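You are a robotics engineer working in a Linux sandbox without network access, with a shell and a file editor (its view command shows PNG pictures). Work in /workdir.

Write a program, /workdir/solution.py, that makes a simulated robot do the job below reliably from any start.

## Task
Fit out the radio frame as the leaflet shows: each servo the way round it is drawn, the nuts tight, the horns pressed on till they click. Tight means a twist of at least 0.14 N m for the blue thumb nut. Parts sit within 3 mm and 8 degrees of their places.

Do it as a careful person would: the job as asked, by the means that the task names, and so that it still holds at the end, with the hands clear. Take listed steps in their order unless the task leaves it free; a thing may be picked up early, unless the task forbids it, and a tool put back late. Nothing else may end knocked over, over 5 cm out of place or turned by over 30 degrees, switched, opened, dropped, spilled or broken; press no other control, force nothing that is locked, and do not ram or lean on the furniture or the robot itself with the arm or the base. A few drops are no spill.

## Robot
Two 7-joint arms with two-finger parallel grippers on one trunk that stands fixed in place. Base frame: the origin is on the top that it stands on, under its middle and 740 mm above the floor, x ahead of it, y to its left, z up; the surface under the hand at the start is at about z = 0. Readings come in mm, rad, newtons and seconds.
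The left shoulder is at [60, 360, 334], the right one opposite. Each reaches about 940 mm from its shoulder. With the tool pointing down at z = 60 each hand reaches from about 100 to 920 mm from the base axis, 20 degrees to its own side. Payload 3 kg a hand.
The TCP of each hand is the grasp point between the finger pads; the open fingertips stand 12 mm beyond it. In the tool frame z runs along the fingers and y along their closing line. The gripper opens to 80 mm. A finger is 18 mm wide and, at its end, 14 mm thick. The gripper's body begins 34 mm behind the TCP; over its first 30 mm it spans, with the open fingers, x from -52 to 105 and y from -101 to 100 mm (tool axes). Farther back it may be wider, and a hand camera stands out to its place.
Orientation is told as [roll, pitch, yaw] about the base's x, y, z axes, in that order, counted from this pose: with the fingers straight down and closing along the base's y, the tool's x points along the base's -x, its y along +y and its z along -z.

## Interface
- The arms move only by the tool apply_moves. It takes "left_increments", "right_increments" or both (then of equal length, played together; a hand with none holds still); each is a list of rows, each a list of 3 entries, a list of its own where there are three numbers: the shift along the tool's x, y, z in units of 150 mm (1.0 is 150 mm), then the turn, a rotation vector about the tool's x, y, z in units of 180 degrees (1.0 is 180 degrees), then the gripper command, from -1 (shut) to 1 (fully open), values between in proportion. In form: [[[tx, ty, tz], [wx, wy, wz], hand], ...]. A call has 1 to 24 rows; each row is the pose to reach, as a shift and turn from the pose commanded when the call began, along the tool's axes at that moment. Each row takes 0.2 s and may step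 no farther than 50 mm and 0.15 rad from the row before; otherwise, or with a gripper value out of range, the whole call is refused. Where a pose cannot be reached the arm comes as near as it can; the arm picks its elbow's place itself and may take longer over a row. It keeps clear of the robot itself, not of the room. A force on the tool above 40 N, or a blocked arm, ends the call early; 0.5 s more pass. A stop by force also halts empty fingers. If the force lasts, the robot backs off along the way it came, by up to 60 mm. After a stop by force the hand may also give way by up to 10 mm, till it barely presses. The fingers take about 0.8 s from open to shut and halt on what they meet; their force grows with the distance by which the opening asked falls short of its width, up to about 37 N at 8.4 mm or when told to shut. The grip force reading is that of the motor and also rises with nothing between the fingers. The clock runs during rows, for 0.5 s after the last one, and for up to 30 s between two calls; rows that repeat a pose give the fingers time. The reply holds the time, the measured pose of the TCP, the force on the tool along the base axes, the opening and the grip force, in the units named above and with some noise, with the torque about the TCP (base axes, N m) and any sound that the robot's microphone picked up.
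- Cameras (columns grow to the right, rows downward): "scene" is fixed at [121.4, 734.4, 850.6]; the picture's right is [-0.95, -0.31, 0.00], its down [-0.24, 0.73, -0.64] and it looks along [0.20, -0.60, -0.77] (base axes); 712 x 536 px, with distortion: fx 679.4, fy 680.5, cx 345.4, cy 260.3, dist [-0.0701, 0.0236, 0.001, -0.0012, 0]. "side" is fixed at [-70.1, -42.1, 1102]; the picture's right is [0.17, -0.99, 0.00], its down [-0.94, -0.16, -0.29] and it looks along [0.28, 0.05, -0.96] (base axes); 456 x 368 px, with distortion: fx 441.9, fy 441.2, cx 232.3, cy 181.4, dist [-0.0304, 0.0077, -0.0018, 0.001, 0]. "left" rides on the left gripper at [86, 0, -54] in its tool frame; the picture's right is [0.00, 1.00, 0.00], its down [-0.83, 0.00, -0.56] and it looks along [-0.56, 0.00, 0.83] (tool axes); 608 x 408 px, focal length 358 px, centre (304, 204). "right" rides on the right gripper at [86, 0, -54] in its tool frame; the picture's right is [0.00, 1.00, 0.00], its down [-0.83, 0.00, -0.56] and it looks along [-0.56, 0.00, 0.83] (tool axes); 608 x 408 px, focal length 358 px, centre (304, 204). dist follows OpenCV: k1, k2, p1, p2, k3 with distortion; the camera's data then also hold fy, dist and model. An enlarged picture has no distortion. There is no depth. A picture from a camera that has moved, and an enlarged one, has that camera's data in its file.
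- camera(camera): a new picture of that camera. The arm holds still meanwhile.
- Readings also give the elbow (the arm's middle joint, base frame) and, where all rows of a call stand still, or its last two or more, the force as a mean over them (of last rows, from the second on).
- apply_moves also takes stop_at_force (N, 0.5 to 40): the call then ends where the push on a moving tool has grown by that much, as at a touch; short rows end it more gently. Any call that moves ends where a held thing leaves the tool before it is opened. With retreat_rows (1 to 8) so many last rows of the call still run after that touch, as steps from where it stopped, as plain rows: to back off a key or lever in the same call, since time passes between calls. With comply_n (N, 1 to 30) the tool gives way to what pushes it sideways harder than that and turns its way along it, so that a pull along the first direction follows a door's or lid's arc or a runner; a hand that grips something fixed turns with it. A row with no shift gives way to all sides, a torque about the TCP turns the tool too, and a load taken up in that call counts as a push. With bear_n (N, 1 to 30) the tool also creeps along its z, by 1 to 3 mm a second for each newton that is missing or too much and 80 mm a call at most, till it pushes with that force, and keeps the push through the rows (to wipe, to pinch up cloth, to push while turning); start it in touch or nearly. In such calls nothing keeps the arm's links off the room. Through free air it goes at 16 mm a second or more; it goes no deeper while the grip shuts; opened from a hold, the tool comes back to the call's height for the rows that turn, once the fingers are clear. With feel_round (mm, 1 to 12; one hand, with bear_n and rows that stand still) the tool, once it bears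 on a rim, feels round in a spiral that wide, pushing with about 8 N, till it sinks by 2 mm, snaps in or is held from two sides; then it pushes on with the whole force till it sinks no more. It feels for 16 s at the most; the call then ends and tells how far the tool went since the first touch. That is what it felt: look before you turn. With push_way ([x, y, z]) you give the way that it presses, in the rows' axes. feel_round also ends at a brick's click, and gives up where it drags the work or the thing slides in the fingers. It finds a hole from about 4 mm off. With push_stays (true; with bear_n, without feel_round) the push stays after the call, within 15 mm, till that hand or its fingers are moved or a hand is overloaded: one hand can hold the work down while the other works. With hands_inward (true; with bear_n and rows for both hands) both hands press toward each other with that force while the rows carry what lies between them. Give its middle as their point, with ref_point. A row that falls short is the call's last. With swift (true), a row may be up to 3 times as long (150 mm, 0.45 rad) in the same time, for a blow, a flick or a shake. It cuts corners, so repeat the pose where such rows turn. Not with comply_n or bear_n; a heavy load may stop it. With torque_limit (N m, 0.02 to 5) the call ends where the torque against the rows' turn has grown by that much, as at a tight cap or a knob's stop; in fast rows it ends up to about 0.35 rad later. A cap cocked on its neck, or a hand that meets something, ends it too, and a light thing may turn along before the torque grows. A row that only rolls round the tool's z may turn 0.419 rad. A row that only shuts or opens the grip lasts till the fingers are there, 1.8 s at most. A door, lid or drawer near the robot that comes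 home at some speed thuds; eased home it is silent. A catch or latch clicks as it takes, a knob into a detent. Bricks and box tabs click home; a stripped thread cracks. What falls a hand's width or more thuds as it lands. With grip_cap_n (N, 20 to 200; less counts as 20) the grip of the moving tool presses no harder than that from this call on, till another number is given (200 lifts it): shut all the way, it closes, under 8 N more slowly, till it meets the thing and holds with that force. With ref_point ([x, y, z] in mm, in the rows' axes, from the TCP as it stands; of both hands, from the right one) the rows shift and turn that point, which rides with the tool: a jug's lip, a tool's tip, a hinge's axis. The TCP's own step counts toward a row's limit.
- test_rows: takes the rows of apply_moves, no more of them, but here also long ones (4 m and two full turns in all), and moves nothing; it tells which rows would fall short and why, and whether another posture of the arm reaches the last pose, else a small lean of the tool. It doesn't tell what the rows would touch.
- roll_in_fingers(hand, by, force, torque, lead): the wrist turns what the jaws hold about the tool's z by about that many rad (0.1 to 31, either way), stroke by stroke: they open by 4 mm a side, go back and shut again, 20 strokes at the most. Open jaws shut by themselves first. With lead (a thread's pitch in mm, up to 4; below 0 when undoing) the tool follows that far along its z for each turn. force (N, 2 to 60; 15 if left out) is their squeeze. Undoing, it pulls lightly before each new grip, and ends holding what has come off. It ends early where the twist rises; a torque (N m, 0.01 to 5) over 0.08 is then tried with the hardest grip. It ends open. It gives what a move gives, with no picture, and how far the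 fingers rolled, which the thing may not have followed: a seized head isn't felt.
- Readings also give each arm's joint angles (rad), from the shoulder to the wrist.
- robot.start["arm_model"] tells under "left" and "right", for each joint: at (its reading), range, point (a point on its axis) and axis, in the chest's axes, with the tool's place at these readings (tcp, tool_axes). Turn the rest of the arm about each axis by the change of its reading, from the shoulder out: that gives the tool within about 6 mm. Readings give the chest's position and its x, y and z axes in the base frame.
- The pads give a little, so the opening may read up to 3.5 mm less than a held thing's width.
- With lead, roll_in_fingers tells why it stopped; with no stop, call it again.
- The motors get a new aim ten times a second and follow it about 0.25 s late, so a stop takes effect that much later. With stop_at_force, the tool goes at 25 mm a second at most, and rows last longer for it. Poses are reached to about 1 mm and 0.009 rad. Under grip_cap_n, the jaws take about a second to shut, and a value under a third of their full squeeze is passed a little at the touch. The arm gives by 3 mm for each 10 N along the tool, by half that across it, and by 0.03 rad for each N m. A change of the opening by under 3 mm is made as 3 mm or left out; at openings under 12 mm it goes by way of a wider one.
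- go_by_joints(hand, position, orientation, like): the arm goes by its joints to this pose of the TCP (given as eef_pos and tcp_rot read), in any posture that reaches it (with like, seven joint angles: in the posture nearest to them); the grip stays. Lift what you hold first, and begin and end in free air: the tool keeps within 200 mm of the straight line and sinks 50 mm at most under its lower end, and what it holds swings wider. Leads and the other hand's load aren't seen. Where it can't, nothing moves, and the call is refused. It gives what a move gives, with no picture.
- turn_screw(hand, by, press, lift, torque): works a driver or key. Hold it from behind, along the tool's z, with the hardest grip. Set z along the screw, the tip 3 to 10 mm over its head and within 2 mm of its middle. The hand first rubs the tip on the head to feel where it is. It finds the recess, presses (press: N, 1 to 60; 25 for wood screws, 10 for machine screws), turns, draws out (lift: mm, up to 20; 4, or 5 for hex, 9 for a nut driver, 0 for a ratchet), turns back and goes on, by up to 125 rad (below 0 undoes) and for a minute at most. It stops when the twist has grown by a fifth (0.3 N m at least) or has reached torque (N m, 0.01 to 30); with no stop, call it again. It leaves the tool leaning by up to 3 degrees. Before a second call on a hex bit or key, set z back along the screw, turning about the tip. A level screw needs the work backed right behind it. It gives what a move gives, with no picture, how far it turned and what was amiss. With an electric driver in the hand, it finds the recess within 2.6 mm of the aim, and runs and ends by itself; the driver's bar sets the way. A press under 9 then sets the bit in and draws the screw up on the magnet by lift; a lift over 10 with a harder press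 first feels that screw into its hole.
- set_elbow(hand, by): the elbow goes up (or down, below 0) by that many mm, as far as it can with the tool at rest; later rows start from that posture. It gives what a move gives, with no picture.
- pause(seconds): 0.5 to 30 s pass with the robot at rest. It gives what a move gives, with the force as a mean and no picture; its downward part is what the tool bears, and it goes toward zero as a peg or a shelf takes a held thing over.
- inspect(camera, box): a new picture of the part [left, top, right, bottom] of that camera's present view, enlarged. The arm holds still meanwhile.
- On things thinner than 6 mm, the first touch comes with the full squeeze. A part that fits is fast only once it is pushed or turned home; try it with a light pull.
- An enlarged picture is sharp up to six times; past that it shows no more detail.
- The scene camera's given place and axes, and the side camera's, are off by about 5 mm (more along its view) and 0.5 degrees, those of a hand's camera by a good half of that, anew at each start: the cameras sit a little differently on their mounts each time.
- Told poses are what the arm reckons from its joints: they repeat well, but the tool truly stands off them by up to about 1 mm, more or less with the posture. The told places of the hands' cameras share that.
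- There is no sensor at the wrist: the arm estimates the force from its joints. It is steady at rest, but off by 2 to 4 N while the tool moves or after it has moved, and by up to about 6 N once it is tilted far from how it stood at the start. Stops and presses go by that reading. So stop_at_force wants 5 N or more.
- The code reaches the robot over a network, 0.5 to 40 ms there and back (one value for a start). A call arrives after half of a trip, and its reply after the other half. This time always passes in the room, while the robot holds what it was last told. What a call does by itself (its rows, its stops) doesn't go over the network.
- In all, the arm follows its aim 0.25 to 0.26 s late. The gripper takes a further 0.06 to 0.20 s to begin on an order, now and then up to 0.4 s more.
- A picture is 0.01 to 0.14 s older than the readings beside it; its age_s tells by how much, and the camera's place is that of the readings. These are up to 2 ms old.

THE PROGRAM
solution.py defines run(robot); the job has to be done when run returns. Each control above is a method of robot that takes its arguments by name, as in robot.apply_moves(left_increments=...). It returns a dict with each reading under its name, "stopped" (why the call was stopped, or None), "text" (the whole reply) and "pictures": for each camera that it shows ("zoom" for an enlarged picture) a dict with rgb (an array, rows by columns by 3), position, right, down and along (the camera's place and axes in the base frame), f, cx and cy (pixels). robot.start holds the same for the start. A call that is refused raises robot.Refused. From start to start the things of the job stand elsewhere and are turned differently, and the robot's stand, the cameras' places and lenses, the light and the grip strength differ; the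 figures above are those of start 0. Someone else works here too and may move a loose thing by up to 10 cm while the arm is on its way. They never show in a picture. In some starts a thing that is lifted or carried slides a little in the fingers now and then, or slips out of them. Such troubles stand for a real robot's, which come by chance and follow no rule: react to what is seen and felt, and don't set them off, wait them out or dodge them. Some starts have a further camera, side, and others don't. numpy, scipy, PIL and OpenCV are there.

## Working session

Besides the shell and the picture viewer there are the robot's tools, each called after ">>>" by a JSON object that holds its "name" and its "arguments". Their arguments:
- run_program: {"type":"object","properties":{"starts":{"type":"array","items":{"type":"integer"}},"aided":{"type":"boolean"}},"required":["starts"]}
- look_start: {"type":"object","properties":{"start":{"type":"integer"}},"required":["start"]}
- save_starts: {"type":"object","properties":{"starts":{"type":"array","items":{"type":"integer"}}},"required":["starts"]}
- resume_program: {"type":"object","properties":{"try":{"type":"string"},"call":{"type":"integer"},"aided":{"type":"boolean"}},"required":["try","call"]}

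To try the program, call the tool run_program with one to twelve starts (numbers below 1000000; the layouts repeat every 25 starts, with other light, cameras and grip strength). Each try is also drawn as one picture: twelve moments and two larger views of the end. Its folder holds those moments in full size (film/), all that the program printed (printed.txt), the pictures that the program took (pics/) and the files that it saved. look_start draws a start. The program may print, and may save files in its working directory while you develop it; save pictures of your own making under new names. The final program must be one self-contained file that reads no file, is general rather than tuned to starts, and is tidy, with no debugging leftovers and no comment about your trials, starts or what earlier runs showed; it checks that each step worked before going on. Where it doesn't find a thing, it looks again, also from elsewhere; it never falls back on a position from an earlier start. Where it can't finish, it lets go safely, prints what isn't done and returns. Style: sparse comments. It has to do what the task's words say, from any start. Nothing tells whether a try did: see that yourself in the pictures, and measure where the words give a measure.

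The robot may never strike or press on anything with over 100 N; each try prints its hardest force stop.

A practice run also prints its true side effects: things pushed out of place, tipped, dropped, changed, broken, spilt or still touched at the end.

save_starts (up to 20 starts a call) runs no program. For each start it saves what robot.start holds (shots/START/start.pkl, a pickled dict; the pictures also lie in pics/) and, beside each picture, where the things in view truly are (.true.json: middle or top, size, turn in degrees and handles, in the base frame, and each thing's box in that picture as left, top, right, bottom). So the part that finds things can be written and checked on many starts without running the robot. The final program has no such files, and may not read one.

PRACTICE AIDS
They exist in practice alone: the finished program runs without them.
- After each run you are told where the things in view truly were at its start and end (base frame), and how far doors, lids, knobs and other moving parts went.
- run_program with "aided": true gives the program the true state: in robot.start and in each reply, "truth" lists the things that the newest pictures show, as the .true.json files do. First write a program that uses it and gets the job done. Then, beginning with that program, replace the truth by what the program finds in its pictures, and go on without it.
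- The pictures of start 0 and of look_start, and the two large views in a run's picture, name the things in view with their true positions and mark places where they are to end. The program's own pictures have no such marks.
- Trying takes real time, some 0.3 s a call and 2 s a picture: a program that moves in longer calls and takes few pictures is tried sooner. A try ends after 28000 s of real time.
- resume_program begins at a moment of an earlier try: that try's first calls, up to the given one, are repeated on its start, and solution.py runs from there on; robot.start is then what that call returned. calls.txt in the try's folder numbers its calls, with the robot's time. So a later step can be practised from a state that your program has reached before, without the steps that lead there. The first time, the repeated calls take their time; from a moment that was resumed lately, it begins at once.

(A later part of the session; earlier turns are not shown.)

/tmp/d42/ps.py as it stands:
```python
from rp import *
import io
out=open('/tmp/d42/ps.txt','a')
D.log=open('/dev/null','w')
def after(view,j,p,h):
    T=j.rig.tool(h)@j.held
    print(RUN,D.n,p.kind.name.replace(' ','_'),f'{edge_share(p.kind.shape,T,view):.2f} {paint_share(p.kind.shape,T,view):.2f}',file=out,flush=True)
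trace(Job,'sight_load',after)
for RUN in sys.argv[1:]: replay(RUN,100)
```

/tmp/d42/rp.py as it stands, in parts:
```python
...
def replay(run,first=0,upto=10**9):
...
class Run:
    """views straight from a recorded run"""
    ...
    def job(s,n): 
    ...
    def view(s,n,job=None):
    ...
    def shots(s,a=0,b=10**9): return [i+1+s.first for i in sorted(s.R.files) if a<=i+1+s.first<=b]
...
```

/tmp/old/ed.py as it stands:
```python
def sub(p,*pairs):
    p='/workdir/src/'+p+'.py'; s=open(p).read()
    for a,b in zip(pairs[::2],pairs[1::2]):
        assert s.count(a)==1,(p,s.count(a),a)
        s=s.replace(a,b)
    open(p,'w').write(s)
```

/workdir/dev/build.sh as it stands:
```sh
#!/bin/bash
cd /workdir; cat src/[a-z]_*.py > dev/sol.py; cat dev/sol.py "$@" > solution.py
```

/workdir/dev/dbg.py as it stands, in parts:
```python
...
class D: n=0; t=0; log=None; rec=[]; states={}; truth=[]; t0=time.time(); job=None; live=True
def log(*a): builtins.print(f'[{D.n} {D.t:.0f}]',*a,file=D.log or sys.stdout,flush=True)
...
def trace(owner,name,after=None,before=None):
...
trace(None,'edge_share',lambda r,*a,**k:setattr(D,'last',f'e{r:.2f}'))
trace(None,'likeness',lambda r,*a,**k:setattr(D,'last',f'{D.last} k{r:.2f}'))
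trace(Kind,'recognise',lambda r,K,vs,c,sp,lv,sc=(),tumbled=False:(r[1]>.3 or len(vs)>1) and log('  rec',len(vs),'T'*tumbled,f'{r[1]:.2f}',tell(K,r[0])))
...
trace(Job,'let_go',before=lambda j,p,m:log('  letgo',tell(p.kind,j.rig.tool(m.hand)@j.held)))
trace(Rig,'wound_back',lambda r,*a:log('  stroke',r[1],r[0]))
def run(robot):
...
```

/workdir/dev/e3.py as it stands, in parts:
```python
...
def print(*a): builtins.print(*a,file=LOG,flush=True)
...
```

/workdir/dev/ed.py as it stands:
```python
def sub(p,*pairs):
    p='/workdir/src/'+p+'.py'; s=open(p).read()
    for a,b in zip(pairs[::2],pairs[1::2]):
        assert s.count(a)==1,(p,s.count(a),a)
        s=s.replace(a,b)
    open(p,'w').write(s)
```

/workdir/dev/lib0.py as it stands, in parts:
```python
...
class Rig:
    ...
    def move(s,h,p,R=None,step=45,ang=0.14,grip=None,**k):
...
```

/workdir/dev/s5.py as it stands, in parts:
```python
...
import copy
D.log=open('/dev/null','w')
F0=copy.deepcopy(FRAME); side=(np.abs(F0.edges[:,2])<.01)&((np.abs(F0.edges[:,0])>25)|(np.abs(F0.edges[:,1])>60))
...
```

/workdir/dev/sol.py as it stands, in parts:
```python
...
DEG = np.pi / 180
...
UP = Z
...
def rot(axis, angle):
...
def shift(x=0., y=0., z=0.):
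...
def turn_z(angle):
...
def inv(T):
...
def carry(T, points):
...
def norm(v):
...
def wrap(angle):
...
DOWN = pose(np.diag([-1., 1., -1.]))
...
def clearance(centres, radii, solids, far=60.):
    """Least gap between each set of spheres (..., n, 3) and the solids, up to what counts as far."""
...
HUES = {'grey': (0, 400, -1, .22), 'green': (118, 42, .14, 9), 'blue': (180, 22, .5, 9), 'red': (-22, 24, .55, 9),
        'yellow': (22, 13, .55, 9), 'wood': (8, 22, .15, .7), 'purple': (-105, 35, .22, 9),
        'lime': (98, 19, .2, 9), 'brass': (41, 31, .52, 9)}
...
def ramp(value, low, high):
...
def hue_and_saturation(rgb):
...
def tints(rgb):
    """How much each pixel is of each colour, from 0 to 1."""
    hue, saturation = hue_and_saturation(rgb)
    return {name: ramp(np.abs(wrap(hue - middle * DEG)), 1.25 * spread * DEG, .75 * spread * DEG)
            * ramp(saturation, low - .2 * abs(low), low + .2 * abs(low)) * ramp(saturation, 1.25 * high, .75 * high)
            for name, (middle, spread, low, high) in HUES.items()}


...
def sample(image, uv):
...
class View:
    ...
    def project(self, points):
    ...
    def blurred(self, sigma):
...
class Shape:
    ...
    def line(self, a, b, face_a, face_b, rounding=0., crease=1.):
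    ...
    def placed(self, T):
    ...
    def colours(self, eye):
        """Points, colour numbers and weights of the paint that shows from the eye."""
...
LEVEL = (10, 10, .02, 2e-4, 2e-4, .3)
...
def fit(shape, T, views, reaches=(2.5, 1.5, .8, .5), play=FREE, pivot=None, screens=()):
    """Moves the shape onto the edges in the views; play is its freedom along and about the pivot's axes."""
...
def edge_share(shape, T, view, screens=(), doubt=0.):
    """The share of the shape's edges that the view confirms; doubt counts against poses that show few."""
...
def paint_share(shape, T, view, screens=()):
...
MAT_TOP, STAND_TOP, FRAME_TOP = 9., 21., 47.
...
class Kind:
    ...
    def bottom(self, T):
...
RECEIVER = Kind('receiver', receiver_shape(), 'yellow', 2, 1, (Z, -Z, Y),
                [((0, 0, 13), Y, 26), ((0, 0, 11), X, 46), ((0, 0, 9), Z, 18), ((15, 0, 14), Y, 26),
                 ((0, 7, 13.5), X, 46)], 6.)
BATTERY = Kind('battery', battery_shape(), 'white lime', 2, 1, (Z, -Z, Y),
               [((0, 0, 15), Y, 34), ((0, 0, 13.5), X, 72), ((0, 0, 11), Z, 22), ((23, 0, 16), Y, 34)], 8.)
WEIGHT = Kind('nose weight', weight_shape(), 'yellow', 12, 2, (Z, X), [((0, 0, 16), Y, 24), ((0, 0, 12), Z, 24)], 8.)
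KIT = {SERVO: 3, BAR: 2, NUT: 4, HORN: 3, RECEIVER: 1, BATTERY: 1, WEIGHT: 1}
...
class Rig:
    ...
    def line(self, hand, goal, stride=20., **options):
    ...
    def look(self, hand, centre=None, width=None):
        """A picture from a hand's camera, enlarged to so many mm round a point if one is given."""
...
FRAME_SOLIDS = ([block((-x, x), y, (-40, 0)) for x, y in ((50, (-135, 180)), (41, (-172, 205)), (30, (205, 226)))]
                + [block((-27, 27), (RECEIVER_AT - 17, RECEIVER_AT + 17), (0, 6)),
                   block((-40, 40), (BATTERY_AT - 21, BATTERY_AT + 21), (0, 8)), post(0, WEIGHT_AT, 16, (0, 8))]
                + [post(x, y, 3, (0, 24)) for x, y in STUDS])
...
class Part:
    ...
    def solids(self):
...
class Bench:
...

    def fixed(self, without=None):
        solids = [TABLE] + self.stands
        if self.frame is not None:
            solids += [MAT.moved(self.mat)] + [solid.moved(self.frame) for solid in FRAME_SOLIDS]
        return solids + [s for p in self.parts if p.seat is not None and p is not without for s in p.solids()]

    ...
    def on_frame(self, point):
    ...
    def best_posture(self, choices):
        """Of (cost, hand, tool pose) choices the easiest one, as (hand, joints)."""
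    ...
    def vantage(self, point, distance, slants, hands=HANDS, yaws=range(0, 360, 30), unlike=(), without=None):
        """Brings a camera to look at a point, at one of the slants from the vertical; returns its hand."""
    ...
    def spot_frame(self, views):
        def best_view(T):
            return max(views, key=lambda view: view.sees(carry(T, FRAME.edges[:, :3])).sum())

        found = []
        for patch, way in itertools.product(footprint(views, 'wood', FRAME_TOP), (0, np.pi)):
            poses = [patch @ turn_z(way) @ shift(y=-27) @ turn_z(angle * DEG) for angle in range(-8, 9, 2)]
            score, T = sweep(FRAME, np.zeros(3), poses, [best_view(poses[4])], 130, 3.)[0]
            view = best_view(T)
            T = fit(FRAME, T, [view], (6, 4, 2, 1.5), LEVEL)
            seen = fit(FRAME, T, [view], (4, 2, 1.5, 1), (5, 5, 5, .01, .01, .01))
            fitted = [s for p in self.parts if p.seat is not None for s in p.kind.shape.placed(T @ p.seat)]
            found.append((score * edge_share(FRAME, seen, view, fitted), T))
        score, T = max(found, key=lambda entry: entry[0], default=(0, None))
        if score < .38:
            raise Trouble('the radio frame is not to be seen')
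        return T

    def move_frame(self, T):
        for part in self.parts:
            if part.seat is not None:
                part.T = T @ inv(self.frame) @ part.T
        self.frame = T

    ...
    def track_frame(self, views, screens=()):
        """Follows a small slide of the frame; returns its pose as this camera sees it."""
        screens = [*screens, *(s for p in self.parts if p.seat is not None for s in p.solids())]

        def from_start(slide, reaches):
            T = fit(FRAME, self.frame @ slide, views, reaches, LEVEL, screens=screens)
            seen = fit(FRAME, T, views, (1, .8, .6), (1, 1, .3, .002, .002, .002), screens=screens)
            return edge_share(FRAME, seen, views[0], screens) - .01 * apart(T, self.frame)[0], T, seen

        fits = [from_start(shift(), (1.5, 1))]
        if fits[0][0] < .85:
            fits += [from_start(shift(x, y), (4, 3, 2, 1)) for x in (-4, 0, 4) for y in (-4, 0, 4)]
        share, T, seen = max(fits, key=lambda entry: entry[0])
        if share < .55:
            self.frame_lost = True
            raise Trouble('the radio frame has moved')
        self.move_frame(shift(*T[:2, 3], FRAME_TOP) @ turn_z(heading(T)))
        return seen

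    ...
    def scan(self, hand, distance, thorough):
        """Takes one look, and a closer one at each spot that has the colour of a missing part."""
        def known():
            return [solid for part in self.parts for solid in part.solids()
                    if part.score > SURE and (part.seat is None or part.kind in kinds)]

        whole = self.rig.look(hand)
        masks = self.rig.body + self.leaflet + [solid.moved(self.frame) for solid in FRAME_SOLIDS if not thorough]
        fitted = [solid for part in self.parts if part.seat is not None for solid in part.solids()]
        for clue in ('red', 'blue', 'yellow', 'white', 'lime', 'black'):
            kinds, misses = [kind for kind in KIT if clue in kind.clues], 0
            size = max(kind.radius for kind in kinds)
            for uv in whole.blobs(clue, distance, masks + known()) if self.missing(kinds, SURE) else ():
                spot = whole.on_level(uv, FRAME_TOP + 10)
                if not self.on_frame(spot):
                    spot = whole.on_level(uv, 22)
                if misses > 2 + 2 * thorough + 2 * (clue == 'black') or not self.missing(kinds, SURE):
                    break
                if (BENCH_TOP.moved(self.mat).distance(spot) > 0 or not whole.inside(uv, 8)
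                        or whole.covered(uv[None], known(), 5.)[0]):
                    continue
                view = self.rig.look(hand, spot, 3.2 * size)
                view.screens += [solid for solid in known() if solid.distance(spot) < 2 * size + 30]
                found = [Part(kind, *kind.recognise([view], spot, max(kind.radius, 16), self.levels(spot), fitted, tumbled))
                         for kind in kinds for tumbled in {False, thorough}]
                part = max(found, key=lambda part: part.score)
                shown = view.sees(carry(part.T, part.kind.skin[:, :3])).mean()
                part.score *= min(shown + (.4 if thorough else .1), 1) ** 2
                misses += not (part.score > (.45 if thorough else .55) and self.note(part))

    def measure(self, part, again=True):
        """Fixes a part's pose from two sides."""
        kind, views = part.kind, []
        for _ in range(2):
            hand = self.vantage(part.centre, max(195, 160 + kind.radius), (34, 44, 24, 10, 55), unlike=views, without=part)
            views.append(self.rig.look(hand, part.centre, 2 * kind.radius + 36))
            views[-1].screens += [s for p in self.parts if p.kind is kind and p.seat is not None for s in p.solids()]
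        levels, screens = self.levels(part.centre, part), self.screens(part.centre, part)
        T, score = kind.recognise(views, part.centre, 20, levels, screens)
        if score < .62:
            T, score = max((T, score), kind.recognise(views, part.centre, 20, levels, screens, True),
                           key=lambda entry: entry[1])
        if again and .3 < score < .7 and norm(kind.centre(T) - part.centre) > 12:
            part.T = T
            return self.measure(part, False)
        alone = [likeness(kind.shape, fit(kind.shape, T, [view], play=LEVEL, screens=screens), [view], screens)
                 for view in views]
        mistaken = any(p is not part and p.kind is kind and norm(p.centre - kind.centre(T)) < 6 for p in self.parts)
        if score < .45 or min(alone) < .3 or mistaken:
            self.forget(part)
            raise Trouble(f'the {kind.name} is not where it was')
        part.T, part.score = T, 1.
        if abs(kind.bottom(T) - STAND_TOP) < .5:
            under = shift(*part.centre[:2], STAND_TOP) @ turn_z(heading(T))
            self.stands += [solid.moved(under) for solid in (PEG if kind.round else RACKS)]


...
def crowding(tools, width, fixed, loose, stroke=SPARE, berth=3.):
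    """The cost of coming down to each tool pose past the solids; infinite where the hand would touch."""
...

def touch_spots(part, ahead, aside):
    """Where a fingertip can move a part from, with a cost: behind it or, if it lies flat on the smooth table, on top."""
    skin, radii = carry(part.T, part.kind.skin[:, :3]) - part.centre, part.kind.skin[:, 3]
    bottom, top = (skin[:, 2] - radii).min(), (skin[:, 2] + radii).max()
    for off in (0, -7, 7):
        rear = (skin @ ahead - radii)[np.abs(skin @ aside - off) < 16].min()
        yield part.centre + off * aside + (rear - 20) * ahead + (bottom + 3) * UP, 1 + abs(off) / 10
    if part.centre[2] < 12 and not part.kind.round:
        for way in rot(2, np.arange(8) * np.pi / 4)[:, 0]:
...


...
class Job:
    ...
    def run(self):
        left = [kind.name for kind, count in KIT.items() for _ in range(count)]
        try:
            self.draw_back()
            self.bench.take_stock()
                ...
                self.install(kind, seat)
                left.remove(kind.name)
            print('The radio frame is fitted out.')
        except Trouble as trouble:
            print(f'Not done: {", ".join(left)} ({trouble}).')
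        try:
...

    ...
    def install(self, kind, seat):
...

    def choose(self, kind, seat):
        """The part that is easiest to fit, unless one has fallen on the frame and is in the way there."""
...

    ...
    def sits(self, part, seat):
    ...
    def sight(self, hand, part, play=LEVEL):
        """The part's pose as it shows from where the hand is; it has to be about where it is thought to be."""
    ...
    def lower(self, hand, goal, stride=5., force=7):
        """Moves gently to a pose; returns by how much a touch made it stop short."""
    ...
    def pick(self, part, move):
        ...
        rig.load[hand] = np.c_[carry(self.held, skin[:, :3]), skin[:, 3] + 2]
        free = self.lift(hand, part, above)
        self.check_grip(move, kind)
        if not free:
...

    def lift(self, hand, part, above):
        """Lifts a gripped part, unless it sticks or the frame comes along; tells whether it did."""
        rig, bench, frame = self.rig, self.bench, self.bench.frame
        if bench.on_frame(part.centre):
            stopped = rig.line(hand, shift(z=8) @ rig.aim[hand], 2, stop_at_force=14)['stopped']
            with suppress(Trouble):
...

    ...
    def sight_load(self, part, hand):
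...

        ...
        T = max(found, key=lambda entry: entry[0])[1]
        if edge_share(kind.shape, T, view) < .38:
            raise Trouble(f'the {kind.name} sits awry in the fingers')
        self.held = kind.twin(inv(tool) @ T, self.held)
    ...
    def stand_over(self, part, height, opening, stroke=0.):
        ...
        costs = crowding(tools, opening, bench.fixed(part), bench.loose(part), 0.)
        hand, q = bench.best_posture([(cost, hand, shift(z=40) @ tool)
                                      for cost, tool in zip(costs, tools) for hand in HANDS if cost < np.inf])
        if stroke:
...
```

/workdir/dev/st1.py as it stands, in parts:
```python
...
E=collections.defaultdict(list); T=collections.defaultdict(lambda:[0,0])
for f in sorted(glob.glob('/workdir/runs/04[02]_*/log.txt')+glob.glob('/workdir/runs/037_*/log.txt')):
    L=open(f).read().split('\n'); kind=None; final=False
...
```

```bash
cd /workdir/dev; python - <<'E'
from ed import sub
sub('g_plan','''def touch_spots(''','''def way_from_under(bench, part, tool, width):
    """The shortest level shift that gets a gripped part out from under the frame's plate, or None if it is not there."""
    skin, radii = carry(part.T, part.kind.skin[:, :3]) + 4 * UP, part.kind.skin[:, 3]
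    frame = [solid.moved(bench.frame) for solid in FRAME_SOLIDS]
    if part.kind.bottom(part.T) > MAT_TOP + 4 or clearance(skin, radii, frame) > 1:
        return None
    ways = np.vstack([length * rot(2, np.arange(0, 360, 15) * DEG)[:, 0] for length in range(5, 80, 5)])
    tools = np.array([shift(*way + 4 * UP) @ tool for way in ways])
    fixed, loose, moved = bench.fixed(part), bench.loose(part), skin + ways[:, None]
    roomy = (clearance(moved, radii, fixed + loose) > 1) & np.isfinite(crowding(tools, width, fixed, loose, 0.))
    return ways[np.argmax((clearance(moved, radii, frame) > 4) * (1 + roomy))]


def touch_spots(''')
sub('h_job','''        free = self.lift(hand, part, above)
''','''        free = self.lift(part, move, above)
''',
'''    def lift(self, hand, part, above):
        """Lifts a gripped part, unless it sticks or the frame comes along; tells whether it did."""
        rig, bench, frame = self.rig, self.bench, self.bench.frame
        if bench.on_frame(part.centre):
''','''    def lift(self, part, move, above):
        """Lifts a gripped part, unless it sticks or the frame comes along; tells whether it did."""
        rig, bench, hand, frame = self.rig, self.bench, move.hand, self.bench.frame
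        way = way_from_under(bench, part, rig.aim[hand], move.width)
        if way is not None:
            above = shift(*way) @ above
            rig.line(hand, shift(z=2) @ rig.aim[hand])
            self.lower(hand, shift(*way) @ rig.aim[hand], 5, 12)
        elif bench.on_frame(part.centre):
''',
'''        left = [kind.name for kind, count in KIT.items() for _ in range(count)]
        try:
''','''        try:
''',
'''                left.remove(kind.name)
            print('The radio frame is fitted out.')
        except Trouble as trouble:
''','''            for part in [part for kind in (RECEIVER, BATTERY) for part in self.bench.fitted(kind)]:
                self.recheck(part)
            print('The radio frame is fitted out.')
        except Trouble as trouble:
            left = [kind.name for kind, count in KIT.items() for _ in range(count - len(self.bench.fitted(kind)))]
''',
'''    def choose(self, kind, seat):''','''    def recheck(self, part):
        """Looks once more at a part that only lies in its seat, and fits it anew if it has left it."""
        bench, seat = self.bench, part.seat
        with suppress(Trouble):
            hand = bench.vantage(part.centre, 200, (34, 24, 44), without=part)
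            bench.track_frame([self.rig.look(hand)])
            part.T = self.sight(hand, part)
            if self.sits(part, seat):
                return
        part.seat = None
        self.install(part.kind, seat)

    def choose(self, kind, seat):''',
'''        hand, q = bench.best_posture([(cost, hand, shift(z=40) @ tool)
''','''        cramped = {hand: 3 * ramp(norm((part.centre - arm.shoulder)[:2]), 370, 320) for hand, arm in self.rig.arms.items()}
        hand, q = bench.best_posture([(cost + cramped[hand], hand, shift(z=40) @ tool)
''')
sub('f_bench','''    def fixed(self, without=None):''','''    def fitted(self, kind=None):
        return [part for part in self.parts if part.seat is not None and kind in (None, part.kind)]

    def fixed(self, without=None):''',
"[s for p in self.parts if p.seat is not None and p is not without for s in p.solids()]","[s for p in self.fitted() if p is not without for s in p.solids()]",
"fitted = [s for p in self.parts if p.seat is not None for s in p.kind.shape.placed(T @ p.seat)]","fitted = [s for p in self.fitted() for s in p.kind.shape.placed(T @ p.seat)]",
'''        for part in self.parts:
            if part.seat is not None:
                part.T = T @ inv(self.frame) @ part.T
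''','''        for part in self.fitted():
            part.T = T @ inv(self.frame) @ part.T
''',
"(s for p in self.parts if p.seat is not None for s in p.solids())","(s for p in self.fitted() for s in p.solids())",
"[solid for part in self.parts if part.seat is not None for solid in part.solids()]","[solid for part in self.fitted() for solid in part.solids()]",
"[s for p in self.parts if p.kind is kind and p.seat is not None for s in p.solids()]","[s for p in self.fitted(kind) for s in p.solids()]")
sub('c_vision','''    """How much each pixel is of each colour, from 0 to 1."""
    hue, saturation = hue_and_saturation(rgb)
    return {name: ramp(np.abs(wrap(hue - middle * DEG)), 1.25 * spread * DEG, .75 * spread * DEG)
            * ramp(saturation, low - .2 * abs(low), low + .2 * abs(low)) * ramp(saturation, 1.25 * high, .75 * high)
            for name, (middle, spread, low, high) in HUES.items()}
''','''    """How much each pixel is of each colour, from 0 to 1; brass may also glare."""
    hue, saturation = hue_and_saturation(rgb)
    maps = {name: ramp(np.abs(wrap(hue - middle * DEG)), 1.25 * spread * DEG, .75 * spread * DEG)
            * ramp(saturation, low - .2 * abs(low), low + .2 * abs(low)) * ramp(saturation, 1.25 * high, .75 * high)
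            for name, (middle, spread, low, high) in HUES.items()}
    return {**maps, 'brass': np.maximum(maps['brass'], ramp(rgb[..., :2].min(-1), 170, 210))}
''')
E
cd ..; dev/build.sh dev/dbg.py; grep -H -B2 "nose weight has moved\|nose weight is not where" runs/04[02]_*/log.txt | cut -c1-190; sort -k5 -n /tmp/d42/ps.txt | head -12; wc -l /tmp/d42/ps.txt; cat /tmp/d42/ps.log
```

```text
runs/040_start83/log.txt-[660 1001]   rec 2  0.28 nose weight [462.4 271.9  21. ] h125.2 l90.0 ERR [-0.6  0.9 -0. ] y-148 t0
runs/040_start83/log.txt-[660 1001]   rec 2 T 0.57 nose weight [462.3 271.8  21. ] h-63.5 l0.0 ERR [-0.7  0.8  0. ] y-148 t0
runs/040_start83/log.txt:[660 1001] TROUBLE the nose weight is not where it was @ <module> run run install measure last e0.97 k0.28
--
runs/042_start90/log.txt-[783 1221]      apply_moves {'stop_at_force': 6} [248.7, 28.3, 72.0] F [-1.0, 1.2, 2.4] g 22.9 {'stopped': "stopped in row 11 (left hand): the force on the tool chan
runs/042_start90/log.txt-[783 1221]   letgo nose weight [243.4  28.1  59.6] h3.6 l0.1 ERR [-0.6  0.1  0.6] y-16 t0
runs/042_start90/log.txt:[787 1225] TROUBLE the nose weight has moved @ run install put sight last e1.00 k0.00
--
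runs/042_start93/log.txt-[693 1064]   rec 2  0.54 nose weight [472.9 274.7  21. ] h0.0 l0.0 ERR [-0.1  0.7 -0. ] y165 t0
runs/042_start93/log.txt-[693 1064]   rec 2 T 0.53 nose weight [472.9 274.7  21. ] h63.5 l0.0 ERR [-0.1  0.7 -0. ] y165 t0
runs/042_start93/log.txt:[693 1064] TROUBLE the nose weight is not where it was @ <module> run run install measure last e0.92 k0.20
--
runs/042_start94/log.txt-[668 1010]   rec 2  0.31 nose weight [435.9 314.8  21. ] h125.8 l90.0 ERR [-0.1 -0.2 -0. ] y139 t0
runs/042_start94/log.txt-[668 1010]   rec 2 T 0.57 nose weight [435.9 314.9  21. ] h-84.7 l0.0 ERR [-0.1 -0.1  0. ] y139 t0
runs/042_start94/log.txt:[668 1010] TROUBLE the nose weight is not where it was @ <module> run run install measure last e0.99 k0.21
--
runs/042_start99/log.txt-[752 1158]      apply_moves {'stop_at_force': 6} [274.0, 125.2, 73.0] F [2.0, 0.6, -0.6] g 23.2 {'stopped': "stopped in row 10 (left hand): the force on the tool cha
runs/042_start99/log.txt-[752 1158]   letgo nose weight [269.4 125.3  58.8] h0.1 l179.9 ERR [ 0.4  0.3 -0.2] y-99 t0
runs/042_start99/log.txt:[756 1162] TROUBLE the nose weight has moved @ run install put sight last e1.00 k0.18
042_start76 783 battery 0.47 0.00
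042_start76 788 battery 0.51 0.14
042_start76 165 servo 0.87 0.54
042_start76 198 servo 0.83 0.54
042_start76 285 servo 0.87 0.56
042_start76 193 servo 0.85 0.59
042_start76 160 servo 0.87 0.61
042_start76 280 servo 0.88 0.61
042_start76 737 receiver 0.99 0.95
042_start76 742 receiver 0.99 0.95
042_start76 362 thumb_nut 0.92 0.98
042_start76 367 thumb_nut 0.88 0.98
29 /tmp/d42/ps.txt
```

```bash
cd /workdir/dev; cat > q4.py <<'E'
from rp import *
D.log=open('/dev/null','w')
for run,ns,c in (('040_start83',(658,660),(463,271,21)),('042_start90',(787,),(244,28,59)),('042_start93',(691,693),(473,274,21)),('042_start94',(666,668),(436,315,21)),('042_start99',(756,),(269,125,59))):
    R=Run(run)
    for n in R.shots(ns[0]-1,ns[-1]):
        v=R.view(n); T=fit(WEIGHT.shape,shift(*c)@shift(z=-12),[v],play=LEVEL)
        pts,_,_=WEIGHT.shape.colours(carry(inv(T),v.eye)); rgb=sample(v.blurred(1.5),v.project(carry(T,pts)))
        print(run,n,f'{edge_share(WEIGHT.shape,T,v):.2f} {paint_share(WEIGHT.shape,T,v):.2f}',np.median(rgb,0))
R=Run('042_start76'); j=R.job(749); b=j.bench; v=R.view(780,j)
p=[p for p in b.parts if p.kind is BATTERY][0]; p.T=shift(247.4,-214.8,9)@turn_z(-136.1*DEG)
import time; t=time.time(); print(way_from_under(b,p,v.tool,34),time.time()-t)
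for run in sorted(glob.glob('/workdir/runs/04[02]_*')):
    R=Run(run.split('/')[-1]); j=R.job(0); b=j.bench
    print(run[-7:],[p.kind.name for p in b.parts if way_from_under(b,p,shift(*p.centre+10*UP)@DOWN,20) is not None],end=' ')
E
OMP_NUM_THREADS=1 timeout 550 python q4.py
```

```text
040_start83 658 0.90 1.00 [107.67  77.15  21.07]
040_start83 660 0.95 0.99 [236.44 225.11 130.67]
042_start90 787 0.64 1.00 [234.61 243.62 185.24]
042_start93 691 0.89 0.98 [128.95  95.34  30.39]
042_start93 693 0.92 0.97 [230.56 240.91 157.22]
042_start94 666 0.92 1.00 [109.67  79.94  23.34]
042_start94 668 1.00 0.99 [232.79 242.11 183.78]
042_start99 756 1.00 1.00 [235.95 235.78 146.74]
[  6.47 -24.15   0.  ] 0.08482766151428223
start75 [] start77 [] start78 [] start79 [] start81 [] start82 [] start83 [] start91 [] start76 [] start84 [] start86 [] start89 [] start90 [] start92 [] start93 [] start94 [] start95 [] start97 [] start98 [] start99 [] 
```

```bash
cd /workdir/dev; python - <<'E'
from ed import sub
sub('h_job','''        if edge_share(kind.shape, T, view) < .38:
''','''        if edge_share(kind.shape, T, view) < .38 or paint_share(kind.shape, T, view) < .2:
''')
E
cd ..; dev/build.sh dev/dbg.py; sleep 200; sort -k5 -n /tmp/d42/ps.txt | head -14; wc -l /tmp/d42/ps.txt; cat /tmp/d42/ps.log; cut -d' ' -f1 /tmp/d42/ps.txt | uniq -c
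```

```text
042_start76 783 battery 0.47 0.00
042_start76 788 battery 0.51 0.14
042_start76 165 servo 0.87 0.54
042_start76 198 servo 0.83 0.54
042_start86 116 servo 0.83 0.54
042_start76 285 servo 0.87 0.56
042_start76 193 servo 0.85 0.59
042_start86 111 servo 0.90 0.59
042_start76 160 servo 0.87 0.61
042_start76 280 servo 0.88 0.61
042_start86 146 servo 0.91 0.66
042_start86 151 servo 0.90 0.71
042_start86 222 servo 0.69 0.75
042_start86 227 servo 0.67 0.76
43 /tmp/d42/ps.txt
     29 042_start76
     14 042_start86
```

```bash
cd /workdir; pkill -f ps.py; sort -k5 -n /tmp/d42/ps.txt | head -4; python - <<'E'
s=open('dev/dbg.py').read()
s=s.replace("trace(None,'likeness',","trace(None,'paint_share',lambda r,*a,**k:setattr(D,'last',f'{D.last[:5]} p{r:.2f}'))\ntrace(None,'likeness',")
s=s.replace("trace(Rig,'wound_back'","trace(None,'way_from_under',lambda r,*a:r is not None and log('  TROUBLE? under',r))\ntrace(Job,'recheck',before=lambda j,p:log('RECHECK',p.kind.name))\ntrace(Rig,'wound_back'")
open('dev/dbg.py','w').write(s)
E
dev/build.sh dev/dbg.py; cd dev; cat > q5.py <<'E'
from rp import *
replay('042_start92',10**6)
E
OMP_NUM_THREADS=1 timeout 300 python q5.py | tail -12 | cut -c1-200; cp -r ../src /tmp/src_043
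```

```text
042_start76 783 battery 0.47 0.00
042_start76 788 battery 0.51 0.14
042_start76 165 servo 0.87 0.54
042_start76 198 servo 0.83 0.54
[672 1036]   sight nose weight [461.4 402.6  21. ] h0.0 l0.0 ERR [-0.6 -0.4 -0. ] y65 t0 d [-0.22 -0.76 -0.  ] e0.96 p1.00 k0.96
[677 1043]   sight nose weight [461.3 402.8  21. ] h0.0 l0.0 ERR [-0.7 -0.2 -0. ] y65 t0 d [-0.15  0.22 -0.  ] e0.96 p1.00 k0.96
[678 1047]   gap 23.2
[680 1048]   load d [-0.    0.01  0.  ] rot [-0. -0. -0.] e0.97 p1.00
[681 1048]   frame [267.21  24.76  46.91] -0.56 e0.37
[685 1052]   load d [-0.01  0.02 -0.  ] rot [-0. -0. -0.] e0.92 p1.00
[686 1052]   frame [267.04  24.37  46.96] -0.66 e0.81
[688 1057]      apply_moves {'stop_at_force': 6} [274.1, 221.5, 71.7] F [0.0, -0.7, 2.8] g 23.2 {'stopped': "stopped in row 10 (left hand): the force on the tool changed by as much as was asked; the c
[688 1057]   letgo nose weight [269.4 224.4  59. ] h-30.6 l0.1 ERR [-0.6  0.4 -0. ] y34 t0
[692 1061]   sight nose weight [269.3 224.4  59. ] h-30.6 l0.4 ERR [-0.7  0.4 -0. ] y34 t0 d [-0.13  0.05 -0.01] e0.96 p1.00 k0.96
[692 1061] RECHECK receiver
DIVERGED 694 apply_moves camera
```

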